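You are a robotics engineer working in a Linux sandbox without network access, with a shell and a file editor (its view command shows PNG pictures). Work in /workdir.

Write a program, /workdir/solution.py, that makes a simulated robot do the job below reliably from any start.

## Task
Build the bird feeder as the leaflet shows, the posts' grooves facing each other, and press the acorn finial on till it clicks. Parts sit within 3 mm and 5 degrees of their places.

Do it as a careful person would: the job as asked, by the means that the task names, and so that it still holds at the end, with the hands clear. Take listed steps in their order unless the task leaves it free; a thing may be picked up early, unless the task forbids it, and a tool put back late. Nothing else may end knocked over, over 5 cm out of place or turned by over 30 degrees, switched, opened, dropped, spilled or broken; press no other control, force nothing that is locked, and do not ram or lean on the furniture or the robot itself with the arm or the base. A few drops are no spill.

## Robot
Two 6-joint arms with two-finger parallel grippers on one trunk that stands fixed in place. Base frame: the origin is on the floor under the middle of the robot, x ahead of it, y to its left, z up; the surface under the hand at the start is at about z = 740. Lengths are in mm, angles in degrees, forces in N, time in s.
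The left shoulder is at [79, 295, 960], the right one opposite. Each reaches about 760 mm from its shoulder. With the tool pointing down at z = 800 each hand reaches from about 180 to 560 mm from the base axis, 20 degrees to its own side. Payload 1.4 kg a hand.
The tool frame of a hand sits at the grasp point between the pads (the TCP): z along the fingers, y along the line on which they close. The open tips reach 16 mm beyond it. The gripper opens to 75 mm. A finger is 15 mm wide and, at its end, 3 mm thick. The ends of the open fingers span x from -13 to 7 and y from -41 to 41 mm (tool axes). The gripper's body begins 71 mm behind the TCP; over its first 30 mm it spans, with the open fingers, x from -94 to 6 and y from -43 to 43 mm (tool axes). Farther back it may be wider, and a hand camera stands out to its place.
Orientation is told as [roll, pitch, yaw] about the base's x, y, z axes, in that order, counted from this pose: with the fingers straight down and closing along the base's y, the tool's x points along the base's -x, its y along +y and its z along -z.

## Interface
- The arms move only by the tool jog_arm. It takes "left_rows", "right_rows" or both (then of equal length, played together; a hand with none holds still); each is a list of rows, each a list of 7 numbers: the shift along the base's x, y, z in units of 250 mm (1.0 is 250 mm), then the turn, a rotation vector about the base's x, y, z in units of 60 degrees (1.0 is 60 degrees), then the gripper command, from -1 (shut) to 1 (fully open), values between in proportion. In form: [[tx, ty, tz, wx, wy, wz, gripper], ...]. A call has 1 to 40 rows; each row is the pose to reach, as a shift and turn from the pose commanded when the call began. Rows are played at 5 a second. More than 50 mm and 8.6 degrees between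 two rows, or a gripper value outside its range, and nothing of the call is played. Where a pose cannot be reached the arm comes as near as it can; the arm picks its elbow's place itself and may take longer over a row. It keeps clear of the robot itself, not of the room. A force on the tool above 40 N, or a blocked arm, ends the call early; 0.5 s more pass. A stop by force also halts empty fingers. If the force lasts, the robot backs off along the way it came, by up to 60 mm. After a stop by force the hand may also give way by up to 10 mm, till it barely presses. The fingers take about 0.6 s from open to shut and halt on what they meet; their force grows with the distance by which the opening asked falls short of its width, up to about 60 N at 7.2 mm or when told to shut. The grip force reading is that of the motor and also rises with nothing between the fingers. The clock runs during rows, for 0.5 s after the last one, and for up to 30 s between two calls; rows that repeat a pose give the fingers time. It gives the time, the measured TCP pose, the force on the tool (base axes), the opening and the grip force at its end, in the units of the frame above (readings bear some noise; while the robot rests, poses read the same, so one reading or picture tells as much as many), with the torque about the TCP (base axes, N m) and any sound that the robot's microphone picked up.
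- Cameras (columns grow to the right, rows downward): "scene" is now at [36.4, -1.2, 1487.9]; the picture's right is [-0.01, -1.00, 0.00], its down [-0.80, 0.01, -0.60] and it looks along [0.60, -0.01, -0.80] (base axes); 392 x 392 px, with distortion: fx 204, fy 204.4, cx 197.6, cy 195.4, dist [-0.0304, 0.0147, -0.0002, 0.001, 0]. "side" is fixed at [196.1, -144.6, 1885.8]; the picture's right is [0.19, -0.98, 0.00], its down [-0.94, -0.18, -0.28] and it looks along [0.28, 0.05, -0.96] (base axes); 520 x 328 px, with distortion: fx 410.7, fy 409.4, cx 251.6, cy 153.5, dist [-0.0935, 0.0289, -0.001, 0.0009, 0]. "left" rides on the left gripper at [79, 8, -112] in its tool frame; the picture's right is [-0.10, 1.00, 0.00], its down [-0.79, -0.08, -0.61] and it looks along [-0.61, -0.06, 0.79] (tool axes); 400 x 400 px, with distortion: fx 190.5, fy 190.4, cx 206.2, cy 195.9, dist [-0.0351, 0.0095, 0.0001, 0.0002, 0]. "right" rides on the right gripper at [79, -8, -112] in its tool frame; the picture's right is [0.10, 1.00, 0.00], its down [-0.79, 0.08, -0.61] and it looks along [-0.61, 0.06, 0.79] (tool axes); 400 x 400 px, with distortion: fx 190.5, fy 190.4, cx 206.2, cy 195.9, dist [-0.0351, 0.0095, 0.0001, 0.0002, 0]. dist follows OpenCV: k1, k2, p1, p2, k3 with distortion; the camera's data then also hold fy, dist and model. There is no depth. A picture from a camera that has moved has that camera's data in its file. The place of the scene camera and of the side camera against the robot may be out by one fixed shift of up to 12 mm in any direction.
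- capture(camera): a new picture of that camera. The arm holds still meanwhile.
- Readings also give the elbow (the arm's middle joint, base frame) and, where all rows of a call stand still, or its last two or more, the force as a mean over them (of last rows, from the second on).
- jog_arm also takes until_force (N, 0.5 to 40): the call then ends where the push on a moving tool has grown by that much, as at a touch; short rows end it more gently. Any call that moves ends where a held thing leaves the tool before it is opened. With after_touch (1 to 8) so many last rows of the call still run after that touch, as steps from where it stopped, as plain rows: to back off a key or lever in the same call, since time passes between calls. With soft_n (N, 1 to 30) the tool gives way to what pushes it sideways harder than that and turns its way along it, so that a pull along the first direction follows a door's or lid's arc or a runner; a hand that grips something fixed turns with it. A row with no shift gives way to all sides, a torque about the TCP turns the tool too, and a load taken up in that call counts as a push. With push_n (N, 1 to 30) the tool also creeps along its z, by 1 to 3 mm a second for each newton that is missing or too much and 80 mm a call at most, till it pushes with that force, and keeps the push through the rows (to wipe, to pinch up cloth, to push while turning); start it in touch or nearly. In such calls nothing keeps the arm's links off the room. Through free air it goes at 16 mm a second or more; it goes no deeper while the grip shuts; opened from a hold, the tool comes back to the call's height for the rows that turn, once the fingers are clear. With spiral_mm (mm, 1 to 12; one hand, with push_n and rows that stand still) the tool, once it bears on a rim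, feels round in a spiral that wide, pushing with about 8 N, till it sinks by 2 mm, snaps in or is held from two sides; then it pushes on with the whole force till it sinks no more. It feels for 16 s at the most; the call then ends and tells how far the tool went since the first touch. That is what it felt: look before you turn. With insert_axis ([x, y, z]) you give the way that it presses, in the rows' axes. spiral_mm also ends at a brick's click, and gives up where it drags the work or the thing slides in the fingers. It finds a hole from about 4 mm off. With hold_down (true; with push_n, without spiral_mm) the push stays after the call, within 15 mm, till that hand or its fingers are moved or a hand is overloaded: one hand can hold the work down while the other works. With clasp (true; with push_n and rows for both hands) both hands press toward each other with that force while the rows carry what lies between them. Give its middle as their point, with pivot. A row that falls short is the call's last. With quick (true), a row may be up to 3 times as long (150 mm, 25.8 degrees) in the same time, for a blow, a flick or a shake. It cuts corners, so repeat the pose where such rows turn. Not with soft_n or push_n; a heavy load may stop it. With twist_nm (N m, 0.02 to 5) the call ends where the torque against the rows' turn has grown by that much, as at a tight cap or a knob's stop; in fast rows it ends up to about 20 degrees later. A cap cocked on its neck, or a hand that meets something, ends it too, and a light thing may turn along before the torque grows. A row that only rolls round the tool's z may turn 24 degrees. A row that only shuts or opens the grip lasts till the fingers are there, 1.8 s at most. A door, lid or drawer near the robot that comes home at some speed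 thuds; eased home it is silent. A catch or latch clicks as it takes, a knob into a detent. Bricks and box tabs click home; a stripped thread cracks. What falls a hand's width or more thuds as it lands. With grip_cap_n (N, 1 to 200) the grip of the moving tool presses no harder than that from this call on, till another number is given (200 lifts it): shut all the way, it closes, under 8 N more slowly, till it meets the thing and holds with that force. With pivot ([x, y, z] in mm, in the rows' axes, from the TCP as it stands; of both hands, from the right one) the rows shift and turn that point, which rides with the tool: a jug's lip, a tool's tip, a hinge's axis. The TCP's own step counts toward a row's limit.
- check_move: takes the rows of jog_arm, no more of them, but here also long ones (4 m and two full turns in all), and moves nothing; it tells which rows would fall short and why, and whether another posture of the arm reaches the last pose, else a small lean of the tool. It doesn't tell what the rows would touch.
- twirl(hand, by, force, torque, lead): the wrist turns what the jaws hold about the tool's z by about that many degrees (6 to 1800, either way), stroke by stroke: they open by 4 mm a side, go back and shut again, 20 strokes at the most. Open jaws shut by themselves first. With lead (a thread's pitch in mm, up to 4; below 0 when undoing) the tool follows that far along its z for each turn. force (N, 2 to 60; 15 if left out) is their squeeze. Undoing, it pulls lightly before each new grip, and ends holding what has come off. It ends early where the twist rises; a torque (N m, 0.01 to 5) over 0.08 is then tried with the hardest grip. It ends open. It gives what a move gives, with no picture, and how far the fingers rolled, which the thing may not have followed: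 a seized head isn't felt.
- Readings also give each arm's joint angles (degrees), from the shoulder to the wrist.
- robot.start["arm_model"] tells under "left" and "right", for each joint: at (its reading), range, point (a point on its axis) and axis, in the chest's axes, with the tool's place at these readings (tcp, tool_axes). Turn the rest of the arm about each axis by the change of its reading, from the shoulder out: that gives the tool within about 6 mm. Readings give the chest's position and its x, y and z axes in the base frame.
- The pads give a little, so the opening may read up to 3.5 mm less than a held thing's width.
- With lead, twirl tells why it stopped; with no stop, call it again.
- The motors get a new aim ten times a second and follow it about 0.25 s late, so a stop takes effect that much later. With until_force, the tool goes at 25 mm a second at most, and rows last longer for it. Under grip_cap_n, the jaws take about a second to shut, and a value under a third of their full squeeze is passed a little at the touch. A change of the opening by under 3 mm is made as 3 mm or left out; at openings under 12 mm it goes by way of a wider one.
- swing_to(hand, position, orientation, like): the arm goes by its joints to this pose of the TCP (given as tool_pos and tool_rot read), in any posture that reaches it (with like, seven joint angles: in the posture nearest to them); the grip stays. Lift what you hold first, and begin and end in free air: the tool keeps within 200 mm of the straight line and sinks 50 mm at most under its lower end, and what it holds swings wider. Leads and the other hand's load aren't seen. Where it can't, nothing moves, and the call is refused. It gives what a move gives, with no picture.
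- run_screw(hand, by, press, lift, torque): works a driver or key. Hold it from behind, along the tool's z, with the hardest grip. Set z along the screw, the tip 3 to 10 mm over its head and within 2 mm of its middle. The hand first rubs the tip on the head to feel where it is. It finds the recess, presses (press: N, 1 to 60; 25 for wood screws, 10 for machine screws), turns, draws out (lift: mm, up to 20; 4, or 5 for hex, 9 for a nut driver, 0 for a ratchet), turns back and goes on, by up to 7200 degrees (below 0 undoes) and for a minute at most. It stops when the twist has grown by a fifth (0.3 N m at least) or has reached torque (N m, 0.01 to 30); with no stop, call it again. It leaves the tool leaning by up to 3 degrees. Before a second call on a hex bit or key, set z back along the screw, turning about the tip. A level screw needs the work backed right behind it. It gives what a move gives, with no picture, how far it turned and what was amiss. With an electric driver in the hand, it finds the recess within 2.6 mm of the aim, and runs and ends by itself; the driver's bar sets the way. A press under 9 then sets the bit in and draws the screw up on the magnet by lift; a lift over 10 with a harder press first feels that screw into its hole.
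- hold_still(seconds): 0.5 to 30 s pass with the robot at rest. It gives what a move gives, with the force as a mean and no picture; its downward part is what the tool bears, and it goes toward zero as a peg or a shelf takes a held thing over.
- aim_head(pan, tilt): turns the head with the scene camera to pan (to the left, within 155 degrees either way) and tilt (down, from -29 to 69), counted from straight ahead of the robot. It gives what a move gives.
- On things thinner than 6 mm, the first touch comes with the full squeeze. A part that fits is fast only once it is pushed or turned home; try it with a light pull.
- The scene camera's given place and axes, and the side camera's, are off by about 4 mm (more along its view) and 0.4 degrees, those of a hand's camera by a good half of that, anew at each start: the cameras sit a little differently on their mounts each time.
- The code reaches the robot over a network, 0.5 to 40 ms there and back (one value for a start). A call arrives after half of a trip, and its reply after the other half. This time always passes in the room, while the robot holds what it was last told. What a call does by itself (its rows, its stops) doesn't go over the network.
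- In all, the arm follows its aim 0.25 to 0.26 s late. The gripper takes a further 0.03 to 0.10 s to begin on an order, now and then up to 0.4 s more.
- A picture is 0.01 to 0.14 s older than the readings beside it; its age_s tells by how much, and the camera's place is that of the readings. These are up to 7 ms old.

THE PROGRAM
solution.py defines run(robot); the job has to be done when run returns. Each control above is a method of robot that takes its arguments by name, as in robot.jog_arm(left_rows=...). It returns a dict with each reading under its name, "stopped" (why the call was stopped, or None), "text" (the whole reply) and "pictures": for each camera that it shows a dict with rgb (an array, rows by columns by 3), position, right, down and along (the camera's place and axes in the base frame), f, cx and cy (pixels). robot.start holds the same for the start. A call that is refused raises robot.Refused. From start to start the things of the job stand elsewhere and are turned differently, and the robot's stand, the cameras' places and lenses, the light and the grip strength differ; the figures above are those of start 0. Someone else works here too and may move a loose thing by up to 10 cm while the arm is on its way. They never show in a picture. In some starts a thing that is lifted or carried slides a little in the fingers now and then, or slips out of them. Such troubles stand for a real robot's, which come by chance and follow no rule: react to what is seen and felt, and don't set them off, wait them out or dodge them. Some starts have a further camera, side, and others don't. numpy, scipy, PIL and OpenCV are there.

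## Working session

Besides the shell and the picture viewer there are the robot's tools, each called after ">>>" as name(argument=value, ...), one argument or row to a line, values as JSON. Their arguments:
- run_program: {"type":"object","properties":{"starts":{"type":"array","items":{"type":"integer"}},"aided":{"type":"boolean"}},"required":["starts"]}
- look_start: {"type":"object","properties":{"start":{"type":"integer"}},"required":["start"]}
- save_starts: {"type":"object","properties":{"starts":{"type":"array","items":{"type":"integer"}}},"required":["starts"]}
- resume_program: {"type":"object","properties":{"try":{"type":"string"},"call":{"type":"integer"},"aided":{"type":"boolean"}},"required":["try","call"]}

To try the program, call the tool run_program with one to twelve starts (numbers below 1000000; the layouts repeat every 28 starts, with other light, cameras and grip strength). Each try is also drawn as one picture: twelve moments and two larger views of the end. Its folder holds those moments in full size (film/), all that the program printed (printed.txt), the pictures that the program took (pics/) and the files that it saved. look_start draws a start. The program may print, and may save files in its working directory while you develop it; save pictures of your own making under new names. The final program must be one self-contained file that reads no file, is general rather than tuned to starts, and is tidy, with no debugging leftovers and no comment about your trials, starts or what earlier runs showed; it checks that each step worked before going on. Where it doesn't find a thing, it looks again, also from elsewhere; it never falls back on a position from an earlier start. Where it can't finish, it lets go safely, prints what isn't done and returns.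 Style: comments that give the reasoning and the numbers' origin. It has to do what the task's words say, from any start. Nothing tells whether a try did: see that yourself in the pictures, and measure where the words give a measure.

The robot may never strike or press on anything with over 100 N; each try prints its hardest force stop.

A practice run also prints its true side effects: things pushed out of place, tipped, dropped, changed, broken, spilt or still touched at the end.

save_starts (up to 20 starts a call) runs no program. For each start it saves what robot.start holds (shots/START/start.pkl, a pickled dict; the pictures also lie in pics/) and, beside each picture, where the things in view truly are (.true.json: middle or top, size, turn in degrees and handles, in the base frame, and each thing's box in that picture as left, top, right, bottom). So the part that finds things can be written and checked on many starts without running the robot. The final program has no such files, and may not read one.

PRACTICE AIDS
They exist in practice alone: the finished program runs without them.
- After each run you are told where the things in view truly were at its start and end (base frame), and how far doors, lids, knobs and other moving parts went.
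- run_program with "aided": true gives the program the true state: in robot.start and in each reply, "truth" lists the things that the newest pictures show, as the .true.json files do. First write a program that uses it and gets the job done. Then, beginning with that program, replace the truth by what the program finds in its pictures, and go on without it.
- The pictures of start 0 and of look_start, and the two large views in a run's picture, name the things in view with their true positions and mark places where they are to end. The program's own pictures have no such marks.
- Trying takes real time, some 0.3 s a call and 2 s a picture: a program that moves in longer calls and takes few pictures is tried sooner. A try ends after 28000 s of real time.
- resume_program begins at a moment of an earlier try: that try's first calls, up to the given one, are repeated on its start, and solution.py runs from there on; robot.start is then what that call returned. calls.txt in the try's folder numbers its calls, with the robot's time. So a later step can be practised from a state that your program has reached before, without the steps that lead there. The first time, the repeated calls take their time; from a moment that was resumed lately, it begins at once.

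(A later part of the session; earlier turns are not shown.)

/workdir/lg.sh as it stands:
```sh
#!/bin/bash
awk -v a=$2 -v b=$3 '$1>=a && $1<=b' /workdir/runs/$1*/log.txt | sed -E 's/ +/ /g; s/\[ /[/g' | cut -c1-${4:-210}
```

```bash
cd /workdir && ./lg.sh 018 297 400 190 | grep -v -E "confirm (base) True|^ *[0-9]+ [0-9.]+ line"
```

```text
 297 585.0 st [283.7 73.1 759.5] [-29.9 37.6 113.7 33.2 -15.8 75.4] F [-1.6 0.8 -0.7] cmd-read [0.3 -0.8 -0.2 -0.2 0.2 -0. ]
 298 586.5 grip 0 gap 21.6 
 299 588.0 st [283.5 73. 783.2] [-29.9 33.8 113.1 37.4 -15.8 75.4] F [-0.4 -0.5 -1.3] cmd-read [0. -0.8 -0.5 0.4 -0. 0. ]
 299 588.0 SEAT acorn [440.6 -25.1 952.1]
 300 596.6 travel l [435.5 -18.4 1010.2] q [-37.5 8.4 117.7 -18.6 -8.2 -0.4] err [-0. -0.1 0.3 -0.7 -0.1 -0. ] droop [0. 0. 0. -0.1 0. 0. ]
 301 596.6 pic 3 roof:403/0.51/4 cupol:334/0.68/4 rel [0.4 0.3 31.8] [0.2 -0.8 0.3] F [0.1 -0.8 -0.6] gap 21.6
 301 596.6 confirm acorn True 146/0.86/0.43/3 rel [0.8 0.1 31.9] [-0.4 -0.2 0.3] F [0.1 -0.8 -0.6] gap 21.6 doubt [0.3, 0.3, 0.1, 0.4, 0.4, 0.6]
 302 597.8 st [434.5 -19.8 999.9] [-37.2 9.3 118.9 -20.5 -9.2 -0. ] F [-0.3 -0.3 0.3] cmd-read [0.2 0.6 0.3 -0.7 0.1 0.1]
 303 597.8 pic 4 roof:507/0.54/2 cupol:311/0.62/2 rel [0.4 0.8 21.5] [0.2 -0.5 -0.3] F [-0.3 -0.3 0.3] gap 21.6
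 303 597.8 confirm acorn True 146/0.89/0.41/0 rel [0.4 0.8 21.5] [0.1 -0.3 -0.3] F [-0.3 -0.3 0.3] gap 21.6 doubt [0.3, 0.3, 0.1, 0.3, 0.3, 0.6]
 304 600.8 st [436.3 -19.5 980. ] [-37.2 11.5 121.6 -25.7 -8.7 0.2] F [1.6 -0.5 0.4] cmd-read [-0. 0.6 0.5 0.5 0.2 0. ]
 304 600.8 stroke True corner [-0.3 -0.8 -8.3] rel [-0.3 -0.8 1.7] [0.2 0.1 0.2] F [1.6 -0.5 0.4] gap 21.6
 304 600.8 ENTER acorn True [0. 0.]
 305 602.4 st [435.6 -20.3 978.9] [-37.3 11.7 122. -26.7 -8.9 -0.1] F [-1.1 0.8 1.7] cmd-read [-0.3 1.2 0.7 2.1 -0.2 -0.2]
 305 602.4 stroke True corner [-0.7 0.2 -9.3] rel [-0.7 0.2 0.7] [-0.1 0.4 -0.1] F [-1.1 0.8 1.7] gap 21.6
 305 602.4 LOWER acorn True
 306 603.9 grip 42.0 gap 41.6 rel [0. 0. 0.] [0. 0. 0.] F [-0.1 -0.4 0.2] gap 41.6
 307 605.4 st [405.7 10.4 994.5] [-36.2 1.3 130.3 -25. -10. -0.1] F [0.8 -0.8 0. ] cmd-read [0.3 -0.6 0.2 0.8 -0.3 -0.6]
 308 605.4 pic 5 roof:721/0.81/8 cupol:216/0.83/10 rel [0. 0. 0.] [0. 0. 0.] F [0.8 -0.8 0. ] gap 41.6
 308 605.4 confirm acorn True 141/0.95/0.57/9 rel [-0.1 0. 1.5] [0.2 0. -0. ] F [0.8 -0.8 0. ] gap 41.6 doubt [0.2, 0.2, 0.1, 0.4, 0.4, 0.0]
 308 605.4 SEATED rel [-0.1 0. 1.5] [0.2 0. -0. ] F [0.8 -0.8 0. ] gap 41.6
 308 605.4 CHECKPOINT 13
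 308 605.4 PRESS
 309 612.4 travel l [191.6 515.5 1009.9] q [54.6 7. 90.4 82.8 0. 0.7] err [-0.1 -0.2 0.1 -0.2 -0. -0.2] droop [0. 0. 0. -0.1 0. 0. ]
 310 618.8 travel r [416.7 -49.2 1064.4] q [30.8 29.7 48.9 77. 12.1 25.9] err [-0. 0.7 -2.2 1. 0.1 0. ] droop [0. 0. -1.5 0.4 0. 0. ]
 311 618.8 SHIFTED base
 311 618.8 pic 6 base:1401/0.85/2 panel:267/1.00/2 post :216/0.98/0 roof:833/0.81/1 cupol:204/0.89/1 
 311 618.8 confirm acorn True 110/0.96/0.90/1 
 312 621.5 travel r [417.9 -38.9 1020.3] q [35.3 18.5 78.4 49.5 -5.1 -4.7] err [0.1 0.1 0.6 -0.1 -0.2 0.3] droop [0. 0. -1.2 0.3 0. 0. ]
 313 621.5 pic 7 base:177/0.90/1 post :334/0.96/1 panel:289/0.96/0 roof:999/0.90/5 cupol:221/0.83/1 
 313 621.5 confirm acorn True 126/0.90/0.96/1 
 314 623.2 st [430.9 -31.7 996.3] [35. 22. 78.8 46.1 -4.9 -4.5] F [-1. 0.2 0.6] cmd-read [-0.2 0.5 -0.1 -0.3 0.2 0.4]
 315 623.2 pic 8 post :345/0.97/2 roof:1072/0.89/2 panel:267/0.94/0 cupol:241/0.84/1 
 315 623.2 confirm acorn True 136/0.98/0.92/0 
 316 624.6 st [438.4 -27.7 978. ] [35. 24.4 79.4 43.5 -5.2 -4.4] F [-0.7 0.2 -0.2] cmd-read [-0. 0.6 -0.6 -0. -0.1 0.4]
 317 626.1 grip 0 gap 21.2 
 318 628.6 st [437.5 -28. 976. ] [35. 24.6 79.4 43.8 -5.2 -4.4] F [-1.2 0.2 9.9] cmd-read [-0. 3.6 2.4 6.3 0.6 -0.1]
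 319 630.2 st [439. -27. 978.9] [35. 24.2 79.6 43.1 -5.3 -4.7] F [0.2 0.6 0.2] cmd-read [0. -0.7 -0.3 0.1 -0.3 0.4]
 320 632.7 !! None ['heard: snap']
 320 632.7 st [436.2 -29.1 973.2] [35. 24.8 79.5 44.1 -5.2 -4.3] F [-0.7 -0.7 18.1] cmd-read [0. 6. 4.3 10.8 1.1 0. ]
 321 634.4 st [438.3 -27.6 977.9] [35. 24.1 80. 42.9 -5.2 -4.4] F [0.4 0.5 -0.2] cmd-read [0. -0.5 -1.2 0.2 -0.4 -0.3]
 322 636.9 st [434.1 -30.7 965.6] [35. 25.8 79.2 45.1 -5.2 -4.2] F [-0.6 -0.1 25.5] cmd-read [0. 8.1 5.9 13.6 1.2 -0.4]
 323 638.9 st [438.6 -27.9 977.4] [35. 24.6 79.1 43.8 -5.4 -4.6] F [1. 1.6 0.2] cmd-read [0. -1.1 0.1 -0.6 -0.2 -0.1]
 324 641.4 st [433.4 -31.1 964.2] [35. 25. 80.9 43.5 -5.2 -4.3] F [-0.5 0.5 28. ] cmd-read [0. 9.4 6.5 18. 2.2 -0.1]
 325 643.5 st [438. -28.4 977.9] [35. 24.1 79.8 43.2 -5.2 -4.5] F [-1.1 -0.5 -2.9] cmd-read [0.1 -0.6 -1.5 -0.1 -0.4 -0.1]
 326 645.0 grip 42.0 gap 42.2 
 327 646.5 st [416.4 -41.2 1014.6] [35.1 18.3 79.7 48.9 -5.1 -5. ] F [0.2 0.1 0.2] cmd-read [0.5 -0.5 -1.6 1. -0.4 -0. ]
 327 646.5 PRESSED [0, 0]
 328 651.9 travel r [198.2 -511.4 1009.5] q [-54.7 6.8 90.6 82.3 -0.1 -0.5] err [0.2 0. -0.1 0.4 0.1 0. ] droop [0. 0. -0.6 0.2 0. 0. ]
 329 658.4 travel r [430.6 -28.8 1044.9] q [32.2 33.8 47.4 73.7 11.5 24.5] err [0. 0.1 -0.5 0.3 0.1 0.1] droop [0. 0. -0.5 0.1 0. 0. ]
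 330 658.4 pic 9 panel:288/0.99/0 post :235/0.96/0 roof:691/0.77/13 cupol:238/0.76/1 
```

```bash
cd /workdir && ls && wc -l src/*.py dbg.py && cat build.sh prog.py && cat src/10_geometry.py src/20_shapes.py
```

```text
an1.py
an10.py
an11.py
an12.py
an13.py
an2.py
an3.py
an4.py
an5.py
an6.py
an7.py
an8.py
an9.py
armfit.py
ba.py
ba2.py
ba26.pkl
ba26b.pkl
body_xy.pkl
build.sh
dbg.py
ed.py
explib.py
kin0.py
lay.py
ld.py
lg.sh
lib.py
log.txt
models0.py
p_acorn.py
p_body.py
pics
prog.py
runs
sheet.py
shots
show.py
sm.sh
solution.py
src
start0
startcams.pkl
t_acorn.py
t_gamma.py
t_plan.py
t_scene.py
t_sheet.py
t_track.py
t_why.py
t_x.py
v
vis.py
   162 src/10_geometry.py
   225 src/20_shapes.py
   344 src/30_picture.py
   147 src/40_estimate.py
   314 src/50_arm.py
   258 src/60_scene.py
   179 src/70_plan.py
   112 src/80_fitting.py
   250 src/85_skills.py
   175 src/90_job.py
   116 dbg.py
  2282 total
#!/bin/bash
# build.sh [extra.py ...] : joins src/*.py (and practice extras) into solution.py ; lib.py is the importable copy
cd /workdir; cat src/*.py > lib.py; cat lib.py "$@" > solution.py
def practice(robot):
    job_for(robot).build()
import copy
import functools
import itertools
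import math

import cv2
import numpy as np
from scipy.spatial import ConvexHull

# ---------------------------------------------------------------------------
# Geometry. Poses are 4 x 4 matrices; lengths in mm, angles in degrees.
# ---------------------------------------------------------------------------

RAD = math.pi / 180
UP = np.array([0.0, 0.0, 1.0])
CORNERS = ((1, 1), (-1, 1), (-1, -1), (1, -1))


def shift(x=0.0, y=0.0, z=0.0):
    M = np.eye(4)
    M[:3, 3] = x, y, z
    return M


def turn(axis, angle):
    i, j = {"x": (1, 2), "y": (2, 0), "z": (0, 1)}[axis]
    M = np.eye(4)
    M[i, i] = M[j, j] = math.cos(angle * RAD)
    M[j, i] = math.sin(angle * RAD)
    M[i, j] = -M[j, i]
    return M


def inverse(M):
    N = np.eye(4)
    N[:3, :3] = M[:3, :3].T
    N[:3, 3] = -M[:3, 3] @ M[:3, :3]
    return N


def carry(M, points):
    return np.asarray(points) @ M[:3, :3].T + M[:3, 3]


def nudge(step, pivot=(0.0, 0.0, 0.0)):
    """The pose change that turns by step[3:] about pivot and shifts by step[:3]."""
    M = np.eye(4)
    M[:3, :3] = cv2.Rodrigues(np.asarray(step[3:], float) * RAD)[0]
    M[:3, 3] = step[:3] + (pivot - M[:3, :3] @ pivot)
    return M


def rotation_vector(M):
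    R = M[:3, :3]
    axis = np.array([R[2, 1] - R[1, 2], R[0, 2] - R[2, 0], R[1, 0] - R[0, 1]]) / 2
    sine, cosine = np.linalg.norm(axis), (np.trace(R) - 1) / 2
    if sine < 1e-6:
        return axis / RAD if cosine > 0 else cv2.Rodrigues(R.copy())[0].ravel() / RAD
    return axis / sine * math.atan2(sine, cosine) / RAD


def difference(A, B):
    """Shift and rotation vector, in the outer frame's axes, that take B to A."""
    return np.concatenate([A[:3, 3] - B[:3, 3], rotation_vector(A @ inverse(B))])


def blend(A, B, share):
    return nudge(difference(B, A) * share, A[:3, 3]) @ A


def angle_between(u, v):
    return math.acos(np.clip(u @ v / np.linalg.norm(u) / np.linalg.norm(v), -1, 1)) / RAD


def heading(M):
    return math.atan2(M[1, 0], M[0, 0]) / RAD


def cross_matrix(v):
    return np.array([[0, -v[2], v[1]], [v[2], 0, -v[0]], [-v[1], v[0], 0]])


def twists(frame):
    """Twists about the world's origin for unit shifts along, and turns about, a frame's axes."""
    out = np.zeros((6, 6))
    out[:3, :3] = out[3:, 3:] = frame[:3, :3]
    out[:3, 3:] = cross_matrix(frame[:3, 3]) @ frame[:3, :3] * RAD
    return out


# ---------------------------------------------------------------------------
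# Arm kinematics. Lengths and ranges are those of robot.start["arm_model"];
# signs are chosen so that one set of formulas serves both arms.
# ---------------------------------------------------------------------------

TOOL_DOWN = np.diag([-1.0, 1.0, -1.0, 1.0])
WRIST_TO_TCP = np.array([44.0, 0.0, 166.3])
UPPER_ARM, FOREARM, FOREARM_BEND, WRIST_LINK = 264.0, math.hypot(245, 60), math.atan2(60, 245), 74.0
# The elbow is straight at 13.8 degrees and is kept from it, as it would flip there.
JOINT_LOW = np.array([-140.0, -88.0, 18.0, -88.0, -88.0, -118.0])
JOINT_HIGH = np.array([140.0, 118.0, 175.0, 88.0, 88.0, 118.0])


def from_roll_pitch_yaw(position, angles):
    return shift(*position) @ turn("z", angles[2]) @ turn("y", angles[1]) @ turn("x", angles[0]) @ TOOL_DOWN


def chain(side, q):
    """Points on the six joint axes, their directions, and the tool's pose."""
    waist = shift(60, 300 * side, 960) @ turn("z", q[0])
    upper = waist @ shift(20) @ turn("y", q[1])
    fore = upper @ shift(z=UPPER_ARM) @ turn("y", q[2] - 90)
    link = fore @ shift(245, 0, 60) @ turn("y", q[3] - 90)
    wrist = link @ shift(z=-WRIST_LINK) @ turn("x", q[4])
    tool = wrist @ turn("z", q[5]) @ TOOL_DOWN @ shift(*WRIST_TO_TCP)
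    points = np.array([M[:3, 3] for M in (waist, upper, fore, link, wrist, wrist)])
    axes = np.array([UP, upper[:3, 1], fore[:3, 1], link[:3, 1], wrist[:3, 0], wrist[:3, 2]])
    return points, axes, tool


def jacobian(side, q, point):
    """Shift of a point that rides with the tool, and the tool's turn, per degree of each joint."""
    points, axes, _ = chain(side, q)
    return np.vstack([np.cross(axes, point - points).T * RAD, axes.T])


def joint_angles(side, tool):
    """Closed-form inverse of chain(), elbow up; None beyond the arm's length."""
    x, y, z = tool[:3, 3] - tool[:3, :3] @ WRIST_TO_TCP - (60, 300 * side, 960)
    yaw = math.atan2(y, x) / RAD
    M = turn("z", -yaw) @ tool @ TOOL_DOWN
    pitch = math.atan2(M[0, 2], M[2, 2])
    out = math.hypot(x, y) - 20 + WRIST_LINK * math.sin(pitch)
    up = z + WRIST_LINK * math.cos(pitch)
    cosine = (out ** 2 + up ** 2 - UPPER_ARM ** 2 - FOREARM ** 2) / (2 * UPPER_ARM * FOREARM)
    if abs(cosine) > 1:
        return None
    bend = math.acos(cosine)
    shoulder = math.atan2(out, up) - math.atan2(FOREARM * math.sin(bend), UPPER_ARM + FOREARM * cosine)
    elbow = bend + FOREARM_BEND
    rest = (shoulder, elbow, pitch + math.pi - shoulder - elbow,
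            math.asin(max(-1.0, min(1.0, -M[1, 2]))), math.atan2(M[1, 0], M[1, 1]))
    return np.array([yaw] + [a / RAD for a in rest])


def own_weight_torques(side, q):
    """Torques (N m) of the arm's weight about its joints; rough masses do, they only shape the sag."""
    points, axes, tool = chain(side, q)
    masses = ((1.5, (points[1] + points[2]) / 2), (1.0, (points[2] + points[3]) / 2),
              (0.45, (points[3] + points[4]) / 2), (1.2, carry(tool, (-40, 0, -105))))
    torques = np.zeros(6)
    for link, (mass, centre) in zip((2, 3, 4, 6), masses):
        lever = centre - points[:link]
        torques[:link] += mass * 0.00981 * (lever[:, 0] * axes[:link, 1] - lever[:, 1] * axes[:link, 0])
    return torques


def joint_room(q):
    """Degrees from the nearest joint limit."""
    return min((q - JOINT_LOW).min(), (JOINT_HIGH - q).min())


# ---------------------------------------------------------------------------
# Shapes. Each is a union of convex solids (for sight lines and clearances)
# with the edges that a camera sees of it. The origin is the middle of the
# underside. Sizes were measured by fitting these edges to close-up pictures.
# ---------------------------------------------------------------------------

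MOST_FACES = 14


def square(half, z, half_y=None, at=(0, 0)):
    return np.array([(at[0] + half * i, at[1] + (half_y or half) * j, z) for i, j in CORNERS], float)


def circle(radius, z, count, at=(0, 0)):
    angles = np.arange(count) * 2 * math.pi / count
    return np.stack([at[0] + radius * np.cos(angles), at[1] + radius * np.sin(angles), np.full(count, z)], 1)


class Shape:
    def __init__(self, colour):
        self.colour = colour
        self.lines = np.zeros((0, 2, 3))
        self.lathes = []
        self.planes = np.zeros((0, MOST_FACES, 4))
        self.hulls, self.colours = [], []

    def solid(self, points, colour=None):
        faces = np.unique(ConvexHull(points).equations.round(4), axis=0)
        padded = np.tile([0.0, 0.0, 0.0, -1e4], (1, MOST_FACES, 1))
        padded[0, :len(faces)] = faces
        self.planes = np.concatenate([self.planes, padded])
        self.hulls.append(np.array(points, float))
        self.colours.append(colour or self.colour)
        self.corners = np.concatenate(self.hulls)
        self.centre = (self.corners.min(0) + self.corners.max(0)) / 2
        self.radius = np.linalg.norm(self.corners - self.centre, axis=1).max()
        return self

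    def box(self, half, low, high, half_y=None, at=(0, 0)):
        return self.solid(np.vstack([square(half, low, half_y, at), square(half, high, half_y, at)]))

    def fence(self, inner, outer, low, high):
        """Four bars round a square opening."""
        middle, half = (inner + outer) / 2, (outer - inner) / 2
        for sign in (1, -1):
            self.box(half, low, high, outer, (sign * middle, 0)).box(outer, low, high, half, (0, sign * middle))
        return self.wires(square(outer, low), square(outer, high)).wires(square(inner, low), square(inner, high))

    def loop(self, points):
        self.lines = np.concatenate([self.lines, np.stack([np.roll(points, 1, 0), points], 1)])
        return self

    def wires(self, lower, upper):
        self.lines = np.concatenate([self.lines, np.stack([lower, upper], 1)])
        self.loop(lower).loop(upper)
        self.lines = self.lines[np.sort(np.unique(self.lines, axis=0, return_index=True)[1])]
        return self

    def prism(self, lower, upper, colour=None):
        return self.wires(lower, upper).solid(np.vstack([lower, upper]), colour)

    def lathe(self, profile, creases=(), colour=None):
        """A turned body from (radius, height) pairs; creases are the pairs that show as a line."""
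        self.lathes.append((np.array([(0, profile[0][1]), *profile, (0, profile[-1][1])], float), creases))
        for lower, upper in zip(profile, profile[1:]):
            self.solid(np.vstack([circle(*lower, 12), circle(*upper, 12)]), colour)
        return self

    def edges(self, eye):
        """End points of the lines, with the outlines that turned bodies show to this eye."""
        found = [self.lines]
        away, bearing = math.hypot(eye[0], eye[1]) + 1e-6, math.atan2(eye[1], eye[0])
        count = 20
        between = (np.arange(count) + 0.5) * 2 * math.pi / count
        for profile, creases in self.lathes:
            outward, upward = np.diff(profile[:, 1]), -np.diff(profile[:, 0])
            above = upward * (eye[2] - profile[:-1, 1])
            for k in np.flatnonzero(outward):
                cosine = (profile[k, 0] - above[k] / outward[k]) / away
                if abs(cosine) < 1:
                    found.append([[(r * math.cos(a), r * math.sin(a), z) for r, z in profile[k:k + 2]]
                                  for a in (bearing + math.acos(cosine), bearing - math.acos(cosine))])
            facing = outward[:, None] * (away * np.cos(between - bearing) - profile[:-1, :1]) + above[:, None] > 0
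            for k in range(1, len(profile) - 1):
                ring = circle(profile[k, 0] / math.cos(math.pi / count) ** 0.67, profile[k, 1], count)
                shown = (facing[k - 1] != facing[k]) | (facing[k] & (k - 1 in creases))
                found.append(np.stack([ring, np.roll(ring, -1, 0)], 1)[shown])
        return np.concatenate(found)

    def heights(self, points):
        """Height of each point over each face of each solid."""
        flat = self.planes.reshape(-1, 4)
        return (points @ flat[:, :3].T + flat[:, 3]).reshape(len(points), -1, MOST_FACES)

    def entries(self, eye, points, swell=0.0):
        """Share of the way from the eye to each point at which it enters each solid (inf: never)."""
        start, end = self.heights(eye[None]) - swell, self.heights(points) - swell
        with np.errstate(divide="ignore", invalid="ignore"):
            crossing = start / (start - end)
        enter = np.where(start > 0, np.where(end > 0, 2.0, crossing), 0.0).max(2)
        leave = np.where((start <= 0) & (end > 0), crossing, 1.0).min(2)
        return np.where(enter < leave, enter, np.inf)

    def skin(self):
        """Points along the solids' edges, the closer together the smaller the shape."""
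        points, spacing = [self.corners], 4 + self.radius / 12
        for hull in self.hulls:
            lower, upper = np.split(hull, 2)
            for a, b in ((lower, upper), (lower, np.roll(lower, 1, 0)), (upper, np.roll(upper, 1, 0))):
                count = int(np.linalg.norm(a - b, axis=1).max() / spacing) + 1
                points += [a + (b - a) * k / count for k in range(1, count)]
        points = np.concatenate(points)
        return points[np.unique((points / (spacing / 3)).round(), axis=0, return_index=True)[1]]


TABLE = 740.0           # height of the table, from the task
FLOOR = 24.0            # top of the base's floor
SOCKET = 50.0           # the sockets lie this far from the base's middle, both ways
TENON = 16.0            # length of a post's tenon
POST_BODY = 100.0       # from the tenon's shoulder to the pin's foot
FRAME_THICK = 12.0
ROOF_PLUG = 8.0         # the part of the roof that sinks into the frame
ROOF_BLOCK = (47.0, 66.0)
ROOF_PIN_TOP = 94.0
CUPOLA_HIGH = 18.0
PANEL_HALF, PANEL_HIGH = 42.3, 98.0
RACK_SLOTS = (-90.0, -30.0, 30.0, 90.0)
PANELS = ("wall", "pane")
SIDES = [turn("z", 90 * k) @ shift(0, SOCKET, FLOOR) for k in range(4)]


def make_shapes():
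    base = Shape("oak").box(90, 0, FLOOR).fence(82, 90, 0, 32).loop(square(82, FLOOR))
    base.lathe([(5, FLOOR), (5, 34.5), (3.7, 36)], creases=(0,))
    for i, j in CORNERS:
        base.loop(square(7.4, FLOOR, at=(i * SOCKET, j * SOCKET)))

    # The grooves are on the post's +x and +y faces.
    top = TENON + POST_BODY
    section = [(12, 12), (2.6, 12), (2.6, 7), (-2.6, 7), (-2.6, 12), (-12, 12), (-12, -12), (12, -12),
               (12, -2.6), (7, -2.6), (7, 2.6), (12, 2.6)]
    post = Shape("cedar").box(12, TENON, top).wires(*(np.array([(x, y, z) for x, y in section]) for z in (TENON, top)))
    post.prism(square(7, 0), square(7, TENON)).lathe([(4, top), (4, 125.5), (2.8, 127)])

    frame = Shape("cedar").fence(38, 63, 0, FRAME_THICK)
    for i, j in CORNERS:
        frame.loop(circle(4.8, FRAME_THICK, 12, (i * SOCKET, j * SOCKET)))

    low, high = ROOF_BLOCK
    roof = Shape("green").prism(square(80, ROOF_PLUG), square(80, 14)).prism(square(80, 14), square(19, low))
    roof.prism(square(19, low), square(19, high), "pale").box(37, 0, ROOF_PLUG)
    roof.lathe([(4, high), (4, 92.5), (2.8, ROOF_PIN_TOP)], creases=(0,), colour="cedar")

    slab = square(PANEL_HALF, 0, 2), square(PANEL_HALF, PANEL_HIGH, 2)
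    return {
        "base": base, "post": post, "frame": frame, "roof": roof,
        "wall": Shape("pale").prism(*slab),
        "pane": Shape("glass").prism(*slab),
        "cone": Shape("pale").lathe([(24, 0), (24, 14), (4, 36)], creases=(0, 1)),
        "cupola": Shape("green").lathe([(28, 0), (28, 9), (6, CUPOLA_HIGH)], creases=(0, 1))
                                .loop(circle(4.4, CUPOLA_HIGH, 12)),
        "acorn": Shape("red").lathe([(11, 0), (11, 10), (8.4, 13), (12, 20), (11.3, 26), (2, 36)], creases=(0,)),
        "feeder": Shape("cedar").box(63, 0, 136).box(80, 136, 150).box(45, 150, 212),
        "post rack": Shape("pale").prism(square(120, 0, 30), square(120, 26, 30)),
        "panel rack": Shape("pale").prism(square(120, 0, 55), square(120, 28, 55)),
        "leaflet": Shape("paper").prism(square(96, 0, 210), square(1, 265, 210, (38, 0))),
    }


SHAPES = make_shapes()


def make_finger(sign):
    """One finger in the tool's axes with its pad at y = 0, as the other hand's camera shows it."""
    # Per height z: the rear edge's x, and the thickness at the front and at the rear.
    cuts = ((16, -5, 3, 3), (0, -21, 7, 11), (-22, -44, 13, 22), (-55, -90, 22, 46))
    rings = [np.array([(7, 0, z), (7, sign * front, z), (x, sign * rear, z), (x, 0, z)], float)
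             for z, x, front, rear in cuts]
    finger = Shape("dark")
    for lower, upper in zip(rings, rings[1:]):
        finger.solid(np.vstack([lower, upper]))
    return finger


FINGERS = {sign: make_finger(sign) for sign in (1, -1)}
GRIPPER_BODY = Shape("dark").box(52, -88, -50, 52, (-44, 0)).box(29, -170, -88, 29, (-44, 0))
# A 22 mm cube, pitched like its view and 8 mm to one side, on a boom; with 2 mm to spare.
HAND_CAMERA = Shape("dark").box(45, -130, -110, 10, (29, 0)).solid(
    carry(shift(85, 0, -120) @ turn("y", -38), np.vstack([square(13, -13, 22), square(13, 13, 22)])))


class Cluster:
    """Posed shapes and balls, merged for quick clearance checks."""

    def __init__(self, members, balls=()):
        hulls = [carry(pose, hull) for shape, pose in members for hull in shape.hulls]
        self.planes = np.concatenate([shape.planes @ inverse(pose) for shape, pose in members])
        self.low, self.high = np.array([hull.min(0) for hull in hulls]), np.array([hull.max(0) for hull in hulls])
        self.skin = np.concatenate([carry(pose, shape.skin) for shape, pose in members])
        self.balls = np.reshape(balls, (-1, 4))

    def distance(self, points, limit, radii=0.0):
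        """Least distance of the points (or balls) from the solids; limit if it is more than that."""
        radii = np.broadcast_to(radii, len(points))
        reach = (limit + radii)[:, None]
        inside = np.flatnonzero(((points + reach > self.low.min(0)) & (points - reach < self.high.max(0))).all(1))
        if not len(inside):
            return limit
        upper, lower = (points + reach)[inside], (points - reach)[inside]
        solids = np.flatnonzero(((upper.max(0) > self.low) & (lower.min(0) < self.high)).all(1))
        i, j = np.nonzero(((upper[:, None] > self.low[solids]) & (lower[:, None] < self.high[solids])).all(2))
        if not len(i):
            return limit
        planes, i = self.planes[solids[j]], inside[i]
        heights = np.einsum("nfk,nk->nf", planes[..., :3], points[i]) + planes[..., 3]
        return min(limit, (heights.max(1) - radii[i]).min())

    def gap(self, other, pose, limit):
        """Clearance from another cluster that stands at this pose in this one's frame."""
        back = inverse(pose)
        gap = min(self.distance(carry(pose, other.skin), limit), other.distance(carry(back, self.skin), limit))
        return other.distance(carry(back, self.balls[:, :3]), gap, self.balls[:, 3]) if len(self.balls) else gap
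```

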